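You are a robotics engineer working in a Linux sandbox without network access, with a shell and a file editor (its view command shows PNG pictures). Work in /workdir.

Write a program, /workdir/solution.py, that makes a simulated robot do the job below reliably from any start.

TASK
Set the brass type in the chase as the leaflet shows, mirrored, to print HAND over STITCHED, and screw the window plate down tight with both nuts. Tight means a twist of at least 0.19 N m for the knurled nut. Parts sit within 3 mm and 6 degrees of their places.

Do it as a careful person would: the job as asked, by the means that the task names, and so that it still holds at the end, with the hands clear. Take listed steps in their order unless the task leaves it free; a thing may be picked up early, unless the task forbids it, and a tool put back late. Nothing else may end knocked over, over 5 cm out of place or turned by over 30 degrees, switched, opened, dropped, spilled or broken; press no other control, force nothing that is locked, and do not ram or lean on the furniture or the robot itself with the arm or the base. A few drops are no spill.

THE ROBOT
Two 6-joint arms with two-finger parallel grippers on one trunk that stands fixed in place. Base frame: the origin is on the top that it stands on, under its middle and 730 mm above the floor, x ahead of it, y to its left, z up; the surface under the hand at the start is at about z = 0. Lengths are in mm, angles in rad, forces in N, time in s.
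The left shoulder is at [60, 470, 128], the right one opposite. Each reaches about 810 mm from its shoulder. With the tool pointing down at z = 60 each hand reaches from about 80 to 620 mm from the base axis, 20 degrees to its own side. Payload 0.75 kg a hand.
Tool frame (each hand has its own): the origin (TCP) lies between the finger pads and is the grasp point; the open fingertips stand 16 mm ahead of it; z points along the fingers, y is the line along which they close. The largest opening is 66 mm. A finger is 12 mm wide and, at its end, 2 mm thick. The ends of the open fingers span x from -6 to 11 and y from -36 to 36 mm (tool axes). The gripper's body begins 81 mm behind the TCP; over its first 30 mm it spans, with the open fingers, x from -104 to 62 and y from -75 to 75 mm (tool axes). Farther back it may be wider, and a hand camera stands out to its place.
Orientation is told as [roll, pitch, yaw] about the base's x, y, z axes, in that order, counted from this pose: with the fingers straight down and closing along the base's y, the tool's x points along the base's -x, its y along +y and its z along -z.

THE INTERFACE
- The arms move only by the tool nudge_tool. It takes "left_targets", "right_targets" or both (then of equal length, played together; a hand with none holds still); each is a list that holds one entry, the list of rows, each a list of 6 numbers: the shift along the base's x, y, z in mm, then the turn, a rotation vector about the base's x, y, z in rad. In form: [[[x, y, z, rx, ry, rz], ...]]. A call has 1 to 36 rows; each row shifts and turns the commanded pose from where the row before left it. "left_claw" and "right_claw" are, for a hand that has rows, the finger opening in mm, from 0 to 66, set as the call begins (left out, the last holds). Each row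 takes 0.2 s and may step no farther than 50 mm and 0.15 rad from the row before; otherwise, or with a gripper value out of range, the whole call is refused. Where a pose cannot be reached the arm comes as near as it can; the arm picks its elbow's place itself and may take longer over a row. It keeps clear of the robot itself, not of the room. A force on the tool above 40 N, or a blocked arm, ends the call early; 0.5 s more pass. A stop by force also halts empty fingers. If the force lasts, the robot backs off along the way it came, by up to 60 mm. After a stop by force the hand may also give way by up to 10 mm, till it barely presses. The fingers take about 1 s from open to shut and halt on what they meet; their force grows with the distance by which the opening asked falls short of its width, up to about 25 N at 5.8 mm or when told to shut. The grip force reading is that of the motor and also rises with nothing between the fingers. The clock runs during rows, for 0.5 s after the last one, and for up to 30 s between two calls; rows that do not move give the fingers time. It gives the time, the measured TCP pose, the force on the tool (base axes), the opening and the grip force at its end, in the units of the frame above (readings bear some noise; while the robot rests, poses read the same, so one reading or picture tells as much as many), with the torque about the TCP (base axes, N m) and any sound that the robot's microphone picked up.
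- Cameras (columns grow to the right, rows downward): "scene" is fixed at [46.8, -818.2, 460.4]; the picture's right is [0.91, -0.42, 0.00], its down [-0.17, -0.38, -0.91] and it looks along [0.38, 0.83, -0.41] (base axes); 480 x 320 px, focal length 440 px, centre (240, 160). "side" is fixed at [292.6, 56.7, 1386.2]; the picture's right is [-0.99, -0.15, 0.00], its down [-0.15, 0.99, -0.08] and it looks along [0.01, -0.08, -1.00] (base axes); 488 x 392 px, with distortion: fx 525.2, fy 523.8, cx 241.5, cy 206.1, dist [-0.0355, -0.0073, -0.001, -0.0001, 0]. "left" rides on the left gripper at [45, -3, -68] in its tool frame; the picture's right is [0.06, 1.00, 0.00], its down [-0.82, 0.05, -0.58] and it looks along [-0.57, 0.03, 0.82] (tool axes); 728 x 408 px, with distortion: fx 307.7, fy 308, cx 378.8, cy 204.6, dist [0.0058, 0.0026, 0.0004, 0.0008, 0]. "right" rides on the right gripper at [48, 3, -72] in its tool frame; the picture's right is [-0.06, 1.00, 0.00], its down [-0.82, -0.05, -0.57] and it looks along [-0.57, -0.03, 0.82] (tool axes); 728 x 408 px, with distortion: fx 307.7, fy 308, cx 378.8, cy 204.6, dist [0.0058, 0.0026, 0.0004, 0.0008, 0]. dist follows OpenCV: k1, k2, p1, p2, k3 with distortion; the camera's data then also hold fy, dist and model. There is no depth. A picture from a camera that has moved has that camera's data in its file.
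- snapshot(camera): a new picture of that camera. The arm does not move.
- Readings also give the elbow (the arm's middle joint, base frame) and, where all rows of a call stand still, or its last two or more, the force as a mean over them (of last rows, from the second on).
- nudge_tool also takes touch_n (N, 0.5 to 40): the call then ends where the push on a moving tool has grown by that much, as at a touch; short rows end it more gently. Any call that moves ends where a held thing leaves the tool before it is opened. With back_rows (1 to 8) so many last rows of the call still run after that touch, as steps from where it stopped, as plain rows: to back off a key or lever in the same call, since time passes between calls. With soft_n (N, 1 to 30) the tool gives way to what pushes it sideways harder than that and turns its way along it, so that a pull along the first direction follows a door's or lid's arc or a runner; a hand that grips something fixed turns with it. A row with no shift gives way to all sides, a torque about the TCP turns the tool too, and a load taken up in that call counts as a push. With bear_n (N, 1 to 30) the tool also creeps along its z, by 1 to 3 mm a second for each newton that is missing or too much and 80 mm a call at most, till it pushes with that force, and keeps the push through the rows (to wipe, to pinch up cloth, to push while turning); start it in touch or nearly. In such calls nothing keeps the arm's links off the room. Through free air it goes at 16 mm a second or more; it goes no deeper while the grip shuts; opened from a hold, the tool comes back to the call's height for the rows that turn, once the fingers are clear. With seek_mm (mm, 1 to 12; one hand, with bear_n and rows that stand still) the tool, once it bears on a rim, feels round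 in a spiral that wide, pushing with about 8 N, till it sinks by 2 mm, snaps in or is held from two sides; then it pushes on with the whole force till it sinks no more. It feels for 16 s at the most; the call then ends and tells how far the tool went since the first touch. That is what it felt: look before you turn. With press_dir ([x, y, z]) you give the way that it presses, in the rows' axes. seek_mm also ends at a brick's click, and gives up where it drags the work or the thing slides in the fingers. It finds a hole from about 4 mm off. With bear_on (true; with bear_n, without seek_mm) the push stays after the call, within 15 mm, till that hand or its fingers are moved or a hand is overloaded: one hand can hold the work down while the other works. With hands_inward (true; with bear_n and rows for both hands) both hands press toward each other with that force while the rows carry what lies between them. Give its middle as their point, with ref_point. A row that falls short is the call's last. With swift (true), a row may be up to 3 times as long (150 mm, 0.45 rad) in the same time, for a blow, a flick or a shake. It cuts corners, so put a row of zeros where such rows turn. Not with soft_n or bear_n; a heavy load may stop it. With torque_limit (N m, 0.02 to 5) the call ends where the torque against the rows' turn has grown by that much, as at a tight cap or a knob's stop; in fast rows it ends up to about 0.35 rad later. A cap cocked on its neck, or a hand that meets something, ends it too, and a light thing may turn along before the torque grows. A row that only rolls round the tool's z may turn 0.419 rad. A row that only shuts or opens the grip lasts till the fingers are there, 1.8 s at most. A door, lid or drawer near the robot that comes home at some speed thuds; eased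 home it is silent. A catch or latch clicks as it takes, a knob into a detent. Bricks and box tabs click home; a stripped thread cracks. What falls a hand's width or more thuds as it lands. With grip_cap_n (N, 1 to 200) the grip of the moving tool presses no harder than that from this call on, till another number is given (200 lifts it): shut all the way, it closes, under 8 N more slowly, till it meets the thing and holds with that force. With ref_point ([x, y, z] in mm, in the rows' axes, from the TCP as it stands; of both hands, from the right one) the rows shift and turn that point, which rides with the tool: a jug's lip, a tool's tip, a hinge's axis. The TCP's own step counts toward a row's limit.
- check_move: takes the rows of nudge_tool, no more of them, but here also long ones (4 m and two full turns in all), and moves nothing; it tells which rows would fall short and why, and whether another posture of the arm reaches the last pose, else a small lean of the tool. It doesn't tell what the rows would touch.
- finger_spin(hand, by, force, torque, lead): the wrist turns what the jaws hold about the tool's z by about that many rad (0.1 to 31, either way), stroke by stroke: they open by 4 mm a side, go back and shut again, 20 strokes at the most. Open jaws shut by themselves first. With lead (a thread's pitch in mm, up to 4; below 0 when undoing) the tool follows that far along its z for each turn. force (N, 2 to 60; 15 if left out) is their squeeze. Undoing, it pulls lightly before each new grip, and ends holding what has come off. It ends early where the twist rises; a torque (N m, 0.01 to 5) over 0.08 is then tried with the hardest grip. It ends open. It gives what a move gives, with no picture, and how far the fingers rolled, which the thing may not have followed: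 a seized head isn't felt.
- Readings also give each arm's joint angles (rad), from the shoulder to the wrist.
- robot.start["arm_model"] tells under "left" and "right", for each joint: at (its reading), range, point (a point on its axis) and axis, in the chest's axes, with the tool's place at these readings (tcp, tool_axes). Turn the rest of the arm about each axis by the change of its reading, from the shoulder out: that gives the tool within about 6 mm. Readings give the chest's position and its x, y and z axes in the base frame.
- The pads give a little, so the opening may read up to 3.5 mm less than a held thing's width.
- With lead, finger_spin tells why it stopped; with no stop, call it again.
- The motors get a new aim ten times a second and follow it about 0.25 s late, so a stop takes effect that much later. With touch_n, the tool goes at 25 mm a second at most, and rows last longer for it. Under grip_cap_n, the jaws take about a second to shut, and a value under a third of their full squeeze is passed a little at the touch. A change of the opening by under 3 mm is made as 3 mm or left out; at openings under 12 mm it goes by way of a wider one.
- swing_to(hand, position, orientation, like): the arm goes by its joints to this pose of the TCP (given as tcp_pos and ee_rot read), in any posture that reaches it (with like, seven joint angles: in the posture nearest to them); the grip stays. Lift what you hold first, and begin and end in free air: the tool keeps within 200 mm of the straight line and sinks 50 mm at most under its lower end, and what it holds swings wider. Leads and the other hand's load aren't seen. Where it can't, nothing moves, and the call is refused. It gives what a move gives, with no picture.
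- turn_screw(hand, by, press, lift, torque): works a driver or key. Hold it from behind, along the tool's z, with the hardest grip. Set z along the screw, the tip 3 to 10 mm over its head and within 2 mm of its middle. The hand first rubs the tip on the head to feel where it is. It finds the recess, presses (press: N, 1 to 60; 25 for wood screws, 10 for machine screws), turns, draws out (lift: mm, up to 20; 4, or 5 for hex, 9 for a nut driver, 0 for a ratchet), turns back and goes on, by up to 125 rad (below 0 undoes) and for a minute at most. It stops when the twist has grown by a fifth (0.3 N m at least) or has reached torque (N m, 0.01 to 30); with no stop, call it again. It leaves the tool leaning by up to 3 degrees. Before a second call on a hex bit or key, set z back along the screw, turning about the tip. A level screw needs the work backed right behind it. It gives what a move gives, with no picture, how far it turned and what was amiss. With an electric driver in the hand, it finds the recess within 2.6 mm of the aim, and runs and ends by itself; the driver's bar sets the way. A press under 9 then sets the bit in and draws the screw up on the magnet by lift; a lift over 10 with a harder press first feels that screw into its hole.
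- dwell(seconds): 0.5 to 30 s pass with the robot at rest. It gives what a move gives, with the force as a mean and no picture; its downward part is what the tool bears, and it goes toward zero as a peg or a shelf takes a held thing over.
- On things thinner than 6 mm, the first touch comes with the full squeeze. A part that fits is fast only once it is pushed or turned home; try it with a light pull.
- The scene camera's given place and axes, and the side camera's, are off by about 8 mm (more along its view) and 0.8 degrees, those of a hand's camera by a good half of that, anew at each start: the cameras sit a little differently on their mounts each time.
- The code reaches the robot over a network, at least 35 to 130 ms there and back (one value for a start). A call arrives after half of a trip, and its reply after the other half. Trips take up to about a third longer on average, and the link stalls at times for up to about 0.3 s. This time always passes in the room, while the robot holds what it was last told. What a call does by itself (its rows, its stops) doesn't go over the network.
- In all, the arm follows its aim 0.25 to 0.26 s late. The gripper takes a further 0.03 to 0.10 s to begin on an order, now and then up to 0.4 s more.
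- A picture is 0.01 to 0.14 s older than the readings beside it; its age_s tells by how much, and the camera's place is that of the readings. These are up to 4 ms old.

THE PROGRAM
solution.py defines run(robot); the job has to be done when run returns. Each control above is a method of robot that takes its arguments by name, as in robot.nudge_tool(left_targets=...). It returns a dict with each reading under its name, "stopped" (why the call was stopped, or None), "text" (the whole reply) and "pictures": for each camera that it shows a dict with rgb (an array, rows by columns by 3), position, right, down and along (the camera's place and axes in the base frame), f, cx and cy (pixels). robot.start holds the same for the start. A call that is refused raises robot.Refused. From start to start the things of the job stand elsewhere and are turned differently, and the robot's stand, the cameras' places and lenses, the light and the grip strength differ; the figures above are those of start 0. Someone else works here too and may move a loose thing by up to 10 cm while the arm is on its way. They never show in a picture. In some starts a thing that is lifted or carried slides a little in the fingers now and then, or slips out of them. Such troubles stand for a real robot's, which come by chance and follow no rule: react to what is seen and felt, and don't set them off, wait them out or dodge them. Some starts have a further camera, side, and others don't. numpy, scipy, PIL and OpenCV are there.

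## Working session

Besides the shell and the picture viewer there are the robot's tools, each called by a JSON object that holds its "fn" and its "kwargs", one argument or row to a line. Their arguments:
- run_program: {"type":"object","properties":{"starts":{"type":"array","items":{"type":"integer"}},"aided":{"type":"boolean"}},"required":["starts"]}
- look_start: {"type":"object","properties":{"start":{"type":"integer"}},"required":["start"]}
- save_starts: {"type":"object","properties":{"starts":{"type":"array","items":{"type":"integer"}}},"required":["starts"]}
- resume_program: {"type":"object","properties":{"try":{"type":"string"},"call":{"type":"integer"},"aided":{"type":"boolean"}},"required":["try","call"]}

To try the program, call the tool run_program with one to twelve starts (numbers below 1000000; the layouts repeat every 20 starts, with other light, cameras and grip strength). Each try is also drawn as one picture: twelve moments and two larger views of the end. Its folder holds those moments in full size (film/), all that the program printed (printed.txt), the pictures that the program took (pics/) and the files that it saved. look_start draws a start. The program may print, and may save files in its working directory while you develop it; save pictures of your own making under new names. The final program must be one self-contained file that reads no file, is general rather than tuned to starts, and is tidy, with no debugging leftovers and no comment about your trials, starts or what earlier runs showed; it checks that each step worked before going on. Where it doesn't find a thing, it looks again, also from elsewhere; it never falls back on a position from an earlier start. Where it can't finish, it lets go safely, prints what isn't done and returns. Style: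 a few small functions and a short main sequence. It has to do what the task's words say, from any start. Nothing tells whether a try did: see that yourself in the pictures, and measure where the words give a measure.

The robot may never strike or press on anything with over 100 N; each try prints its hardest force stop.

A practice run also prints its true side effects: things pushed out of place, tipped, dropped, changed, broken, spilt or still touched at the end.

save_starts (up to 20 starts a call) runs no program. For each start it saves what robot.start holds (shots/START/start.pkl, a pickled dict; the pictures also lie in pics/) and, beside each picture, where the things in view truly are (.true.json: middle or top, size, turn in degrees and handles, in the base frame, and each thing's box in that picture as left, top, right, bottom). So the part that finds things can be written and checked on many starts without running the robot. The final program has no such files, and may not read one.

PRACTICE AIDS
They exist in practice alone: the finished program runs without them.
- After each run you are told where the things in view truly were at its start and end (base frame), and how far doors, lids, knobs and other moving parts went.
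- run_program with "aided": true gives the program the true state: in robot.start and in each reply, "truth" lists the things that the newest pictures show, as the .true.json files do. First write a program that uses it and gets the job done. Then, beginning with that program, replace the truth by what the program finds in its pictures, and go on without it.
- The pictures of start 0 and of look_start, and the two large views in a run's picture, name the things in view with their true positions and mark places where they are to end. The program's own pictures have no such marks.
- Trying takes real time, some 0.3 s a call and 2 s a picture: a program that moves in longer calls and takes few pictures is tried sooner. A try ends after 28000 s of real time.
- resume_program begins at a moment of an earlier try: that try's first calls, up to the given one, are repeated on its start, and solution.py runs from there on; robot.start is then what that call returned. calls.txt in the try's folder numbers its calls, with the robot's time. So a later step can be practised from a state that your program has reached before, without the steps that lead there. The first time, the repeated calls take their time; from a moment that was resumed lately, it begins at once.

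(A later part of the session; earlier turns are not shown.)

View /workdir/view/a.png

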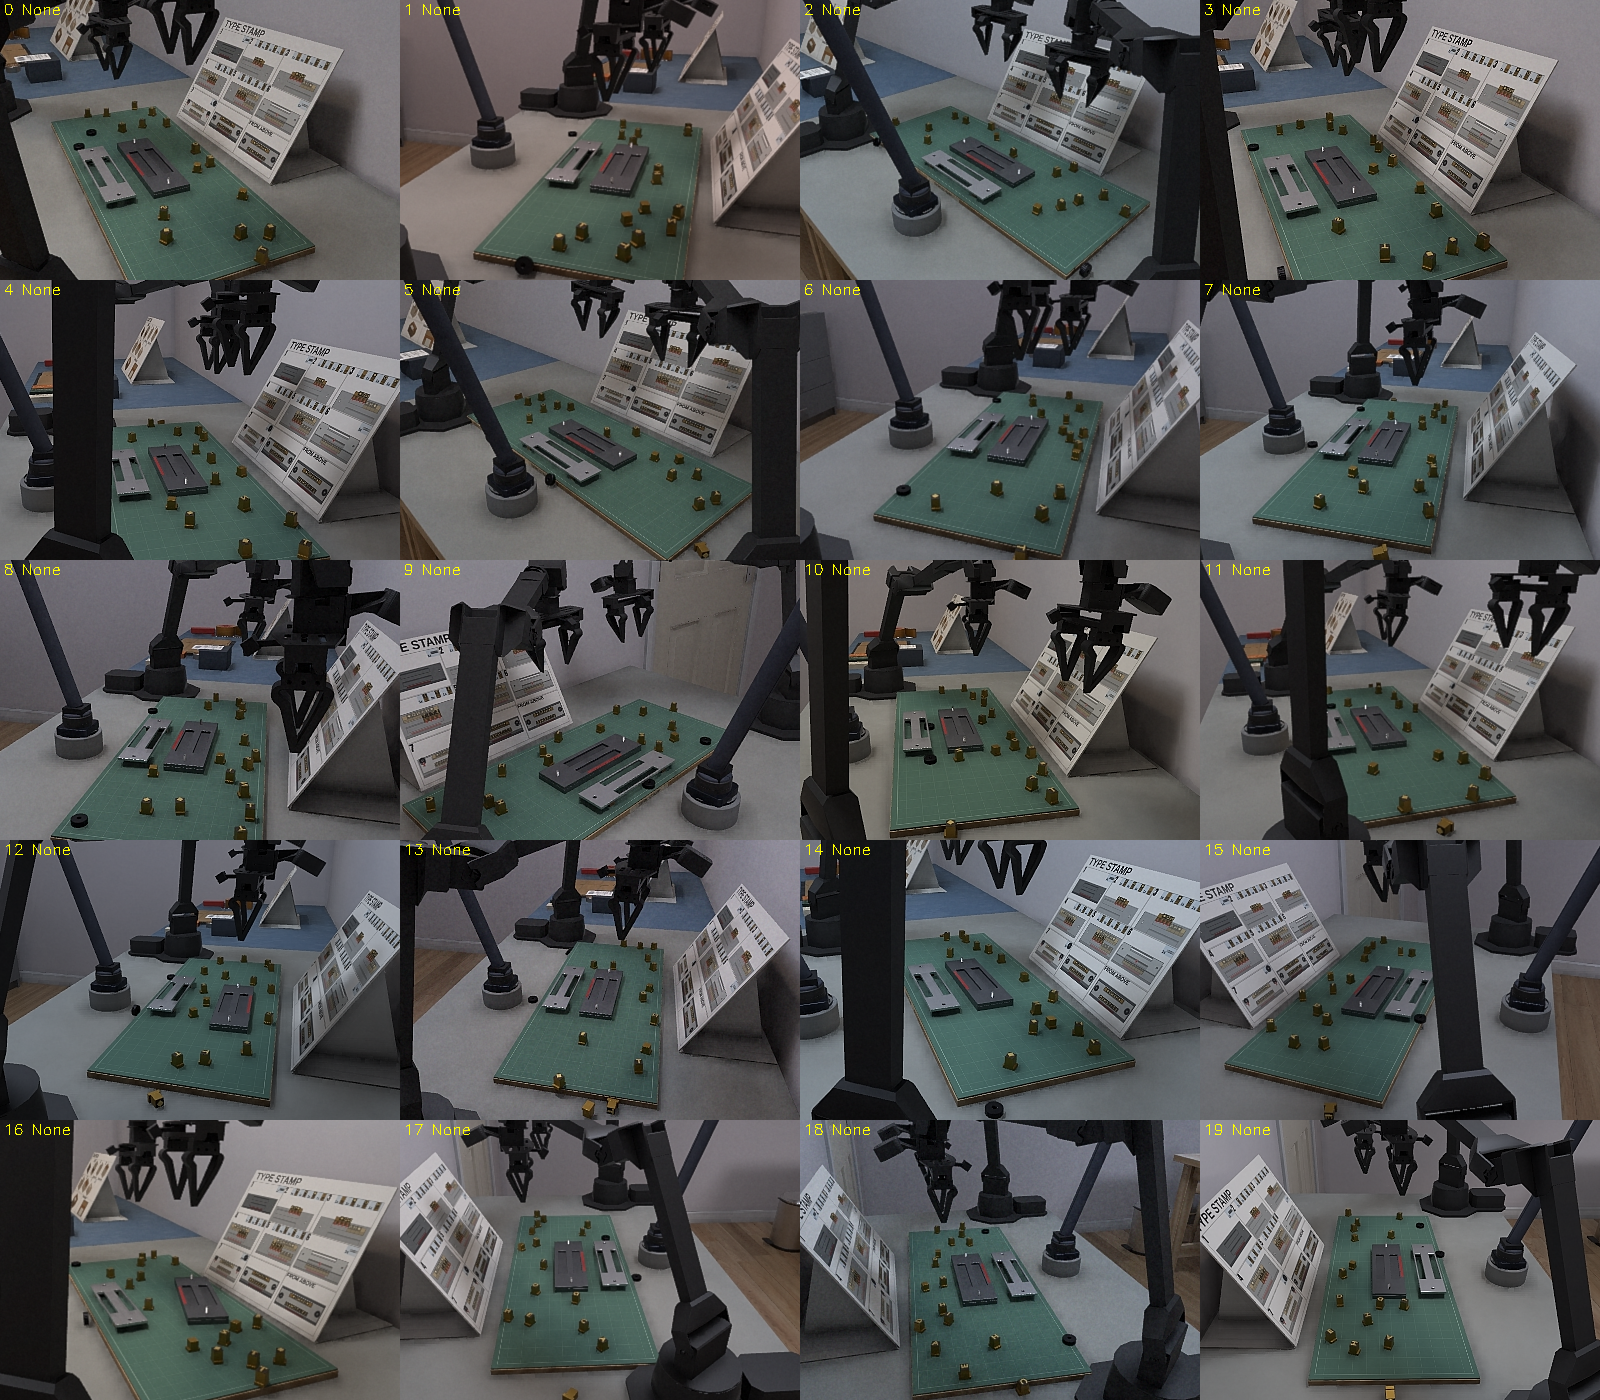

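```bash
cd /workdir && wc -l src/*.py && ls
```

```text
   88 src/a_geom.py
   79 src/b_shapes.py
  110 src/c_parts.py
  156 src/d_view.py
  167 src/e_find.py
  184 src/f_arm.py
  151 src/g_bench.py
  164 src/h_plan.py
  161 src/i_move.py
   61 src/j_set.py
   89 src/k_clamp.py
   75 src/w_main.py
 1485 total
Ms.pkl
P.txt
__pycache__
b1.py
b2.py
b3.py
base0.py
base1.py
build.sh
chase_bench.pkl
crop.py
dev.py
e1.py
e2.py
e3.py
ed.py
f1.py
f2.py
fg.npy
fing.pkl
g1.py
g2.py
gl1.py
gl2.py
kin.py
log.py
m1.py
m2.py
m3.py
m4.py
mask1.npy
mkres.py
mont.py
p1.py
pics
q1.py
q2.py
q3.py
q4.py
q5.py
q6.py
r1.py
r2.py
res.py
runs
sheet.py
shots
solution.py
src
src_009
src_old
start0
t1.py
t2.py
t3.py
t4.py
t5.py
t6.py
t7.py
t8.py
tab.py
v1.py
v2.py
v3.py
view
vis0.py
x1.py
x2.py
x3.py
z1.py
z2.py
```

```bash
cd /workdir && cat src/a_geom.py src/b_shapes.py src/c_parts.py src/d_view.py
```

```text
from collections import namedtuple

import cv2
import numpy as np
from scipy.spatial.transform import Rotation

PI = np.pi
X, Y, Z = np.eye(3)
HANDS = ("left", "right")
Thing = namedtuple("Thing", "name pose quality view", defaults=(0, None))


class Trouble(Exception):
    """A step did not go as it should."""


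class ChaseLost(Trouble):
    """The chase does not show where it was."""


class Unfinished(Exception):
    """The job cannot be finished."""


# ---------------------------------------------------------------- geometry

def rot(vector):
    return cv2.Rodrigues(np.asarray(vector, float))[0]


def rotvec(matrix):
    return Rotation.from_matrix(matrix[:3, :3]).as_rotvec()


def frame(axes=np.eye(3), origin=(0, 0, 0)):
    pose = np.eye(4)
    pose[:3, :3], pose[:3, 3] = axes, origin
    return pose


def shift(x=0.0, y=0.0, z=0.0):
    return frame(origin=(x, y, z))


def turn(vector):
    return frame(rot(vector))


def inv(pose):
    return frame(pose[:3, :3].T, -pose[:3, :3].T @ pose[:3, 3])


def apply(pose, points):
    return np.asarray(points, float) @ pose[:3, :3].T + pose[:3, 3]


def moved(pose, step):
    """The pose shifted by step[:3] and turned by step[3:] about its origin, in base axes."""
    return frame(rot(step[3:]) @ pose[:3, :3], pose[:3, 3] + step[:3])


def between(a, b):
    """The step that takes pose a to pose b."""
    return np.r_[b[:3, 3] - a[:3, 3], rotvec(b[:3, :3] @ a[:3, :3].T)]


def norm(vector):
    return np.linalg.norm(vector, axis=-1)


def unit(vector):
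    return vector / np.maximum(norm(vector), 1e-9)[..., None]


def heading(pose):
    return np.arctan2(pose[1, 0], pose[0, 0])


def wrap(angle, period=2 * PI):
    return (angle + period / 2) % period - period / 2


def upright(x, y, z, yaw):
    return frame(rot(Z * yaw), (x, y, z))


def grid(*axes):
    return np.stack(np.meshgrid(*axes, indexing="ij"), -1).reshape(-1, len(axes))


# ---------------------------------------------------------------- shapes

# An edge between two materials shows in the first colour channel in which their levels differ.
CHANNELS = np.array([[.4, -1.1, .2], [.5, .5, -1], [1, -.5, -.5], [-1.5, 2, -.5], [.33, .33, .33]])
DARK, GOLD, RED, GREEN, LIGHT = range(5)
GROUND, BRASS, GILT, INK, STEEL, PIT, ALLOY, BLACK = range(8)
LEVELS = np.array([[0, 0, 0, 1, 1], [0, 1, 0, 0, 0], [0, 1, 0, 0, 1], [0, 0, 0, 0, 1],
                   [0, 0, 0, 0, 1], [0, 0, 0, 0, 0], [0, 0, 0, 0, 2], [1, 0, 0, 0, 0]])


def box(x0, x1, y0, y1):
    return np.array([[x0, y0], [x1, y0], [x1, y1], [x0, y1]], float)


def circle(radius, x=0.0, corners=20):
    angle = np.arange(corners) * 2 * PI / corners
    return np.c_[x + radius * np.cos(angle), radius * np.sin(angle)]


def along(a, b, step):
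    """Points on a segment, clear of its ends, each with the segment's direction."""
    length = norm(b - a)
    count = max(1, int(length / step))
    share = (np.arange(count) + 0.5) / count
    return np.c_[a + share[:, None] * (b - a), np.tile((b - a) / length, (count, 1))]


def outline(polygon, z, step):
    ring = np.c_[polygon, np.full(len(polygon), z)]
    return np.vstack([along(a, b, step) for a, b in zip(ring, np.roll(ring, -1, 0))])


class Shape:
    """Upright prisms (polygon, bottom, top, top material, side material) and marks on level faces.

    The play is how far the edges of the real thing may lie from these.
    """

    def __init__(self, prisms, step, play=0.0):
        self.parts, self.play, edges = [], play, [np.zeros((0, 6))]
        for polygon, low, high, top, side in prisms:
            sides = np.c_[unit(np.roll(polygon, -1, 0) - polygon) @ [[0, -1], [1, 0]], np.zeros(len(polygon))]
            offsets = np.r_[(sides[:, :2] * polygon).sum(1), high, -low]
            middle = np.r_[polygon.mean(0), (low + high) / 2]
            radius = np.hypot(norm(polygon - middle[:2]).max(), (high - low) / 2)
            self.parts.append((middle, radius, np.vstack([sides, Z, -Z]), offsets, np.r_[[side] * len(sides), top, side]))
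            edges += [outline(polygon, low, step), outline(polygon, high, step)]
            edges += [along(np.r_[p, low], np.r_[p, high], step) for p in polygon]
        self.edges, self.marks = np.vstack(edges), np.zeros((0, 8))

    def mark(self, points, channel, facing=1):
        """Add an outline on a face that looks up or down. Seen from outside, the channel is higher on its left."""
        self.marks = np.vstack([self.marks, np.c_[points, np.tile([channel, facing], (len(points), 1))]])
        return self

    def add(self, other, offset):
        self.parts += [(middle + offset, radius, normals, offsets + normals @ offset, materials)
                       for middle, radius, normals, offsets, materials in other.parts]
        self.edges = np.vstack([self.edges, other.edges[::2] + np.r_[offset, 0, 0, 0]])
        self.marks = np.vstack([self.marks, other.marks[::2] + np.r_[offset, 0, 0, 0, 0, 0]])


def cast(eye, rays, bodies):
    """Distance to the first surface along each ray, and its material."""
    depth, material = np.full(len(rays), 1e4), np.full(len(rays), GROUND)
    for shape, pose in bodies:
        start, local = apply(inv(pose), eye), rays @ pose[:3, :3]
        for middle, radius, normals, offsets, materials in shape.parts:
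            near = np.flatnonzero((local @ (middle - start)) ** 2 > norm(middle - start) ** 2 - radius ** 2)
            slope = local[near] @ normals.T
            reach = (offsets - normals @ start) / np.where(abs(slope) < 1e-9, 1e-9, slope)
            entries = np.where(slope < -1e-9, reach, -1e9)
            face, entry = entries.argmax(1), entries.max(1)
            hit = (entry < np.where(slope >= -1e-9, reach, 1e9).min(1)) & (entry > 0) & (entry < depth[near])
            lit = np.where((materials == BRASS) & (normals @ pose[2, :3] > 0.85), GILT, materials)
            depth[near[hit]], material[near[hit]] = entry[hit], lit[face[hit]]
    return depth, material


# ---------------------------------------------------------------- the parts

# Outlines of the mirrored faces in about tenths of a millimetre: x y x y ..., holes after a bar.
GLYPHS = {
    "A": "-56 -53 -33 -53 -19 -25 19 -25 33 -53 56 -53 10 53 -9 53|-10 -5 0 17 11 -5",
    "C": "-51 -43 -32 -51 -10 -53 15 -49 35 -37 48 -19 52 0 47 21 35 36 15 49 -10 53 -32 51 -51 43 -51 21 -31 "
         "30 -12 33 7 30 22 18 28 0 22 -18 7 -30 -12 -33 -31 -30 -51 -21",
    "D": "54 -53 54 53 5 53 -19 48 -38 35 -50 18 -54 0 -50 -19 -38 -36 -19 -48 5 -53|"
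         "30 -33 5 -33 -15 -27 -26 -15 -30 0 -26 15 -15 27 5 33 30 33",
    "E": "34 -53 34 53 -33 53 -33 33 11 33 11 10 -32 10 -32 -10 11 -10 11 -33 -34 -33 -34 -53",
    "H": "50 -53 50 53 26 53 26 11 -26 11 -26 53 -50 53 -50 -53 -26 -53 -26 -11 26 -11 26 -53",
    "I": "12 -53 12 53 -12 53 -12 -53",
    "N": "54 -53 54 53 33 53 -32 -15 -32 53 -54 53 -54 -53 -33 -53 32 15 32 -53",
    "S": "32 -43 32 -18 16 -30 3 -33 -7 -32 -11 -24 -6 -15 26 6 33 24 28 39 16 49 0 53 -14 51 -30 44 -30 21 "
         "-13 31 -2 33 7 31 10 24 5 16 -25 -3 -33 -24 -28 -41 -15 -50 0 -53 15 -51",
    "T": "12 -53 12 33 49 33 49 53 -49 53 -49 33 -12 33 -12 -53",
    "*": "0 -53 53 0 0 53 -53 0",
    "_": "",
}
GLYPHS = {name: [np.array(ring.split(), float).reshape(-1, 2) / 9.8 for ring in text.split("|") if ring]
          for name, text in GLYPHS.items()}
BLANK, UNREAD, NUT, PLATE = "_", "?", "nut", "plate"
HALF_WAY_ROUND = [*"HINS*", BLANK, UNREAD, PLATE]
TYPE = "_*HAND*_" + "STITCHED"  # the far row, then the near one, each from right to left
STUD, FACE = 100.0, 23.1
PARTS = [*TYPE, PLATE, NUT, NUT]
SEATS = [shift(52.9 - 15 * k, y, -5) for y in (18, -18) for k in range(8)]  # each part's pose in the chase
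SEATS += [shift(z=2.7), shift(STUD, 0, 10.7), shift(-STUD, 0, 10.7)]
FOOT, BODY = box(-7.35, 7.35, -9.8, 9.8), box(-7.35, 7.35, -6.95, 6.95)


def body_top(name):
    return 18.5 if name == BLANK else 20.9


def block_shape(name, stretch=1.0):
    """A type block: x along the row, y across it, the origin under the foot."""
    shape = Shape([(FOOT * (stretch, 1), 0, 5.2, BRASS, BRASS),
                   (BODY * (stretch, 1), 5.2, body_top(name), BRASS if name == BLANK else INK, BRASS)], 1.2)
    for ring in GLYPHS.get(name, []):
        shape.mark(outline(ring, FACE, 1.2), LIGHT)
    return shape


def chase_shape(count):
    """The chase with so many parts: x to the right, y away from the red stripe, the origin amid its top."""
    walls = [box(-117.6, -60.9, -38, 38), box(60.9, 117.6, -38, 38), box(-60.9, 60.9, -38, -28.6),
             box(-60.9, 60.9, -7.2, 7.2), box(-60.9, 60.9, 28.6, 38)]
    prisms = [(wall, -5, 0, STEEL, PIT) for wall in walls] + [(box(-117.6, 117.6, -38, 38), -15, -5, PIT, PIT)]
    shape = Shape(prisms, 2.0, 0.6 * (count > len(TYPE))).mark(outline(box(-50, 50, -36.5, -32.2), 0.1, 2.0), RED)
    shape.edges = shape.edges[shape.edges[:, 2] == 0]
    for name, seat in zip(PARTS[:count], SEATS):
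        shape.add(MOUNTED[name], seat[:3, 3])
    if count == len(TYPE):  # only what shows both with the plate and without it
        shape.edges = shape.edges[(abs(shape.edges[:, :2]) > (117, 37)).any(1)]
    shape.marks = shape.marks[abs(shape.marks[:, 0]) < 70]
    return shape


def plate_shape(sides):
    """The window plate, with the axes of the chase and the origin in the middle of its underside."""
    bars = [box(-113, -60.6, -28.8, 28.8), box(60.6, 113, -28.8, 28.8), box(-60.6, 60.6, -28.8, -25.5),
            box(-60.6, 60.6, -10.4, 10.4), box(-60.6, 60.6, 25.5, 28.8)]
    shape = Shape([(bar, 0, 3, ALLOY, sides) for bar in bars], 2.0)
    for x in (-STUD, STUD):
        shape.mark(outline(circle(3.65, x)[::-1], 3, 1.0), LIGHT)
    return shape


def nut_shape(sides):
    """A knurled nut, the origin in its middle."""
    shape = Shape([(circle(12.65, corners=32), -4.4, 4.4, BLACK, sides)], 1.2, 0.4)
    return shape.mark(outline(circle(3.5)[::-1], 4.4, 1), LIGHT).mark(outline(circle(3.5), -4.4, 1), LIGHT, -1)


def finger_shape(opening):
    """The edges of the two fingers in the hand's frame."""
    shape = Shape([], 1.0)
    for side in (-1, 1):
        outer, tip, heel, inner = finger_corners(opening, side)
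        for a, b in ((outer, tip), (tip, heel), (heel, inner)):
            shape.mark(along(b, a, 1.5) if side > 0 else along(a, b, 1.5), LIGHT)
    return shape


def finger_corners(opening, side):
    """A finger's outline as the hand's camera sees it."""
    return np.array([[-12.2, 9.9, 2.8], [-8.9, 0.1, -16], [1.3, -0.1, -15.45], [12.4, 3.0, 14.5]]) * [1, side, 1] \
        + Y * side * opening / 2


# Polished sides mirror what is around them, so the parts look different when loose and when mounted.
SHAPES = {**{name: block_shape(name) for name in [*GLYPHS, UNREAD]}, NUT: nut_shape(BLACK), PLATE: plate_shape(GROUND)}
MOUNTED = {**{name: block_shape(name, 1.021) for name in GLYPHS}, NUT: nut_shape(STEEL), PLATE: plate_shape(STEEL)}
HELD = {**SHAPES, NUT: MOUNTED[NUT]}
CHASES = [chase_shape(count) for count in range(len(PARTS) + 1)]


def corners(thing):
    return apply(thing.pose, SHAPES[thing.name].edges[:, :3])


def middle_of(thing):
    return apply(thing.pose, Z * {NUT: 0, PLATE: 1.5}.get(thing.name, 10))


def stands(thing):
    return thing.pose[2, 2] > 0.92


# ---------------------------------------------------------------- pictures

def sample(image, pixels):
    flat = np.asarray(pixels, np.float32).reshape(-1, 2)
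    rows = np.zeros((-(-len(flat) // 1024) * 1024 or 1024, 2), np.float32)
    rows[:len(flat)] = flat
    values = cv2.remap(image, rows.reshape(-1, 1024, 2), None, cv2.INTER_LINEAR, borderMode=cv2.BORDER_REPLICATE)
    return values.reshape(len(rows), -1)[:len(flat)].reshape(np.shape(pixels)[:-1] + image.shape[2:])


def camera_pose(picture):
    axes = np.array([picture["right"], picture["down"], picture["along"]]).T
    return frame(rot(rotvec(axes)), picture["position"])


class View:
    """A hand camera's picture, undistorted and colour balanced, with the poses of the camera and the hand."""

    def __init__(self, picture, hand, mount):
        self.focal = np.array([picture["f"], picture.get("fy", picture["f"])])
        self.centre = np.array([picture["cx"], picture["cy"]])
        matrix = np.r_[np.c_[np.diag(self.focal), self.centre], [Z]]
        rgb = cv2.undistort(picture["rgb"], matrix, np.asarray(picture.get("dist", np.zeros(5)), float))
        rgb = cv2.GaussianBlur(rgb.astype(np.float32), (0, 0), 0.6)
        few = rgb[8:-8:4, 8:-8:4].reshape(-1, 3)
        tint = few / (few.mean(1, keepdims=True) + 1)
        grey = few[(abs(tint[:, 1] - tint[:, ::2].mean(1)) < 0.08) & (abs(tint[:, 0] - tint[:, 2]) < 0.3)].mean(0)
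        self.rgb = rgb * np.float32(grey.mean() / grey * 100 / np.median(rgb[8:110:4, 8:-8:4].mean(2)))
        self.size = np.array(rgb.shape[1::-1])
        self.hidden = np.zeros(rgb.shape[:2], np.uint8)
        self.hand, self.pose = hand, hand @ mount

    def hide_fingers(self, opening):
        for side in (-1, 1):
            outer, tip, heel, inner = finger_corners(opening, side)
            ring = self.project(apply(self.hand, [outer + Y * side * 300, outer, tip, heel, 2.3 * inner - 1.3 * heel]))
            self.hide(np.vstack([ring, [ring[-1, 0], 2000], [ring[0, 0], 2000]]))
        return self

    def hide(self, ring):
        ring = ring.round().astype(np.int32)
        cv2.polylines(cv2.fillPoly(self.hidden, [ring], 1), [ring], True, 1, 5)

    def silhouette(self, thing):
        return cv2.convexHull(self.project(corners(thing)).astype(np.float32))[:, 0]

    @property
    def eye(self):
        return self.pose[:3, 3]

    def project(self, points):
        local = apply(inv(self.pose), points)
        return local[..., :2] / np.maximum(local[..., 2:], 1) * self.focal + self.centre

    def rays(self, pixels):
        flat = (np.asarray(pixels, float) - self.centre) / self.focal
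        return unit(np.concatenate([flat, np.ones_like(flat[..., :1])], -1) @ self.pose[:3, :3].T)

    def on_level(self, pixels, z):
        rays = self.rays(pixels)
        return self.eye + rays * (z - self.eye[2]) / np.minimum(rays[..., 2:], -0.05)

    def shows(self, pixels):
        inside = ((pixels > (9, 6)) & (pixels < self.size - 9)).all(-1)
        return inside & (sample(self.hidden, pixels) == 0)

    def mat(self, points):
        """For each point: 1 where the green mat shows, -1 where something else does, 0 where nothing does."""
        pixels = self.project(points)
        colour = sample(self.rgb, pixels)
        return np.where(colour[..., 1] > 1.2 * colour[..., 0], 1, -1) * self.shows(pixels)


def expected_edges(view, shape, pose, others, hidden_too=False):
    """The shape's points that should show as edges, with the picture's normal and colour channel for each."""
    local = np.vstack([np.pad(shape.edges, ((0, 0), (0, 2))), shape.marks])
    if not hidden_too:
        local = local[view.shows(view.project(apply(pose, local[:, :3])))]
    points, ways, facing = apply(pose, local[:, :3]), local[:, 3:6] @ pose[:3, :3].T, local[:, 7]
    pixels, distance = view.project(points), norm(points - view.eye)
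    normals = unit(view.project(points + 0.2 * ways) - pixels) @ [[0, -1], [1, 0]]
    rays = view.rays(np.vstack([pixels + 0.7 * normals, pixels - 0.7 * normals, pixels]))
    depth, material = (a.reshape(3, -1) for a in cast(view.eye, rays, [(shape, pose), *others]))
    contrast = LEVELS[material[0]] - LEVELS[material[1]]
    channel = (contrast != 0).argmax(1)
    sign = np.sign(contrast[np.arange(len(points)), channel]) * (abs(depth[:2] - distance).min(0) < 4)
    sign = np.where(facing, facing * ((view.eye - points) @ pose[:3, 2]) > 0.25 * distance, sign)
    keep = (sign != 0) & (depth[2] > distance - 0.3)
    return local[keep, :3], (normals * sign[:, None])[keep], np.where(facing, local[:, 6], channel)[keep].astype(int)


def find_edges(view, pixels, normals, channel, span):
    """Offset along each normal of the clearest step in colour within the span, and whether it is one."""
    offsets = np.arange(-span - 1, span + 1.01, 0.5)
    sideways = normals @ [[0, 1], [-1, 0]]
    spots = pixels[:, None] + normals[:, None] * offsets[:, None]
    colour = np.mean([sample(view.rgb, spots + s * sideways[:, None]) for s in (-1.5, 0, 1.5)], 0)
    profile = np.einsum("nkc,nc->nk", colour, CHANNELS[channel])
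    rise, middles = profile[:, 3:] - profile[:, :-3], (offsets[3:] + offsets[:-3]) / 2
    best = np.clip((rise * (1 - 0.4 * (middles / (span + 1)) ** 2)).argmax(1), 1, len(middles) - 2)
    a, b, c = (rise[np.arange(len(best)), best + k] for k in (-1, 0, 1))
    offset = middles[best] + 0.25 * np.clip((a - c) / np.minimum(a - 2 * b + c, -1e-6), -2, 2)
    strong = b > 3 + 0.04 * colour.mean((1, 2))
    return offset, strong & view.shows(pixels + normals * offset[:, None])


def fit(view, shape, guess, spread, others=(), spans=(5, 3, 2, 2), axes=np.eye(3)):
    """Move the shape onto its edges in the picture. The spread is that of the guess, along and about the axes.

    Returns the pose, the share of the expected edge points that were found, and their number.
    """
    pose, stiffness = guess, np.kron(np.eye(2), axes) / spread @ (np.kron(np.eye(2), axes) / spread).T
    for span in spans:
        local, normals, channel = expected_edges(view, shape, pose, others)
        if len(local) < 12:
            return pose, 0.0, 0
        pixels = view.project(apply(pose, local))
        offset, valid = find_edges(view, pixels, normals, channel, span)
        targets = pixels + normals * offset[:, None]
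        for scale in (span / 2, span / 4, span / 5):
            points = apply(pose, local)
            pixels = view.project(points)
            error = ((targets - pixels) * normals).sum(1)
            slope = np.stack([((view.project(points + 0.1 * a) - pixels) * normals).sum(1) for a in (X, Y, Z)], 1) * 10
            jacobian = np.c_[slope, np.cross(points - pose[:3, 3], slope)]
            weighted = jacobian.T * (valid / (1 + (error / scale) ** 2) / max(1, scale) ** 2)
            pull = weighted @ error + stiffness @ between(pose, guess)
            pose = moved(pose, np.linalg.solve(weighted @ jacobian + stiffness, pull))
    found = valid & (abs(error) < np.maximum(0.8, shape.play * view.focal[0] / norm(points - view.eye)))
    return pose, found.mean(), found.sum()


def search(view, shape, guess, reach, step, turns=(0,), others=()):
    """The few poses, within reach of the guess along the base's axes and at one of the turns, with the best edges."""
    local, normals, channel = expected_edges(view, shape, guess, others, hidden_too=True)
    shifts = grid(*[np.linspace(-r, r, 2 * round(r / step) + 1) for r in reach])
    near = view.shows(view.project(apply(guess, local) + grid(*[[-r, r] for r in reach])[:, None])).any(0)
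    groups = [np.flatnonzero(near & (np.arctan2(*normals.T) % PI // (PI / 6) == k)) for k in range(6)]
    some = np.concatenate([group[::len(group) // 60 + 1] for group in groups])
    if not len(some):
        return [guess]
    blur = 0.5 * step * view.focal[0] / norm(guess[:3, 3] - view.eye)
    colours, scores, best = cv2.GaussianBlur(view.rgb, (0, 0), blur), [], []
    poses = [moved(guess, np.r_[0, 0, 0, 0, 0, angle]) for angle in turns]
    for pose in poses:
        pixels = view.project(apply(pose, local[some]) + shifts[:, None])
        rise = sample(colours, pixels + 1.3 * blur * normals[some]) - sample(colours, pixels - 1.3 * blur * normals[some])
        scores.append((np.clip((rise * CHANNELS[channel[some]]).sum(-1), -8, 10) * view.shows(pixels)).sum(1))
    scores, ray = np.array(scores), unit(guess[:3, 3] - view.eye)
    for _ in range(4):
        angle, k = np.unravel_index(scores.argmax(), scores.shape)
        best.append(shift(*shifts[k]) @ poses[angle])
        scores[:, norm(np.cross(shifts - shifts[k], ray)) < 2.5 * step] = -np.inf
    return best
```

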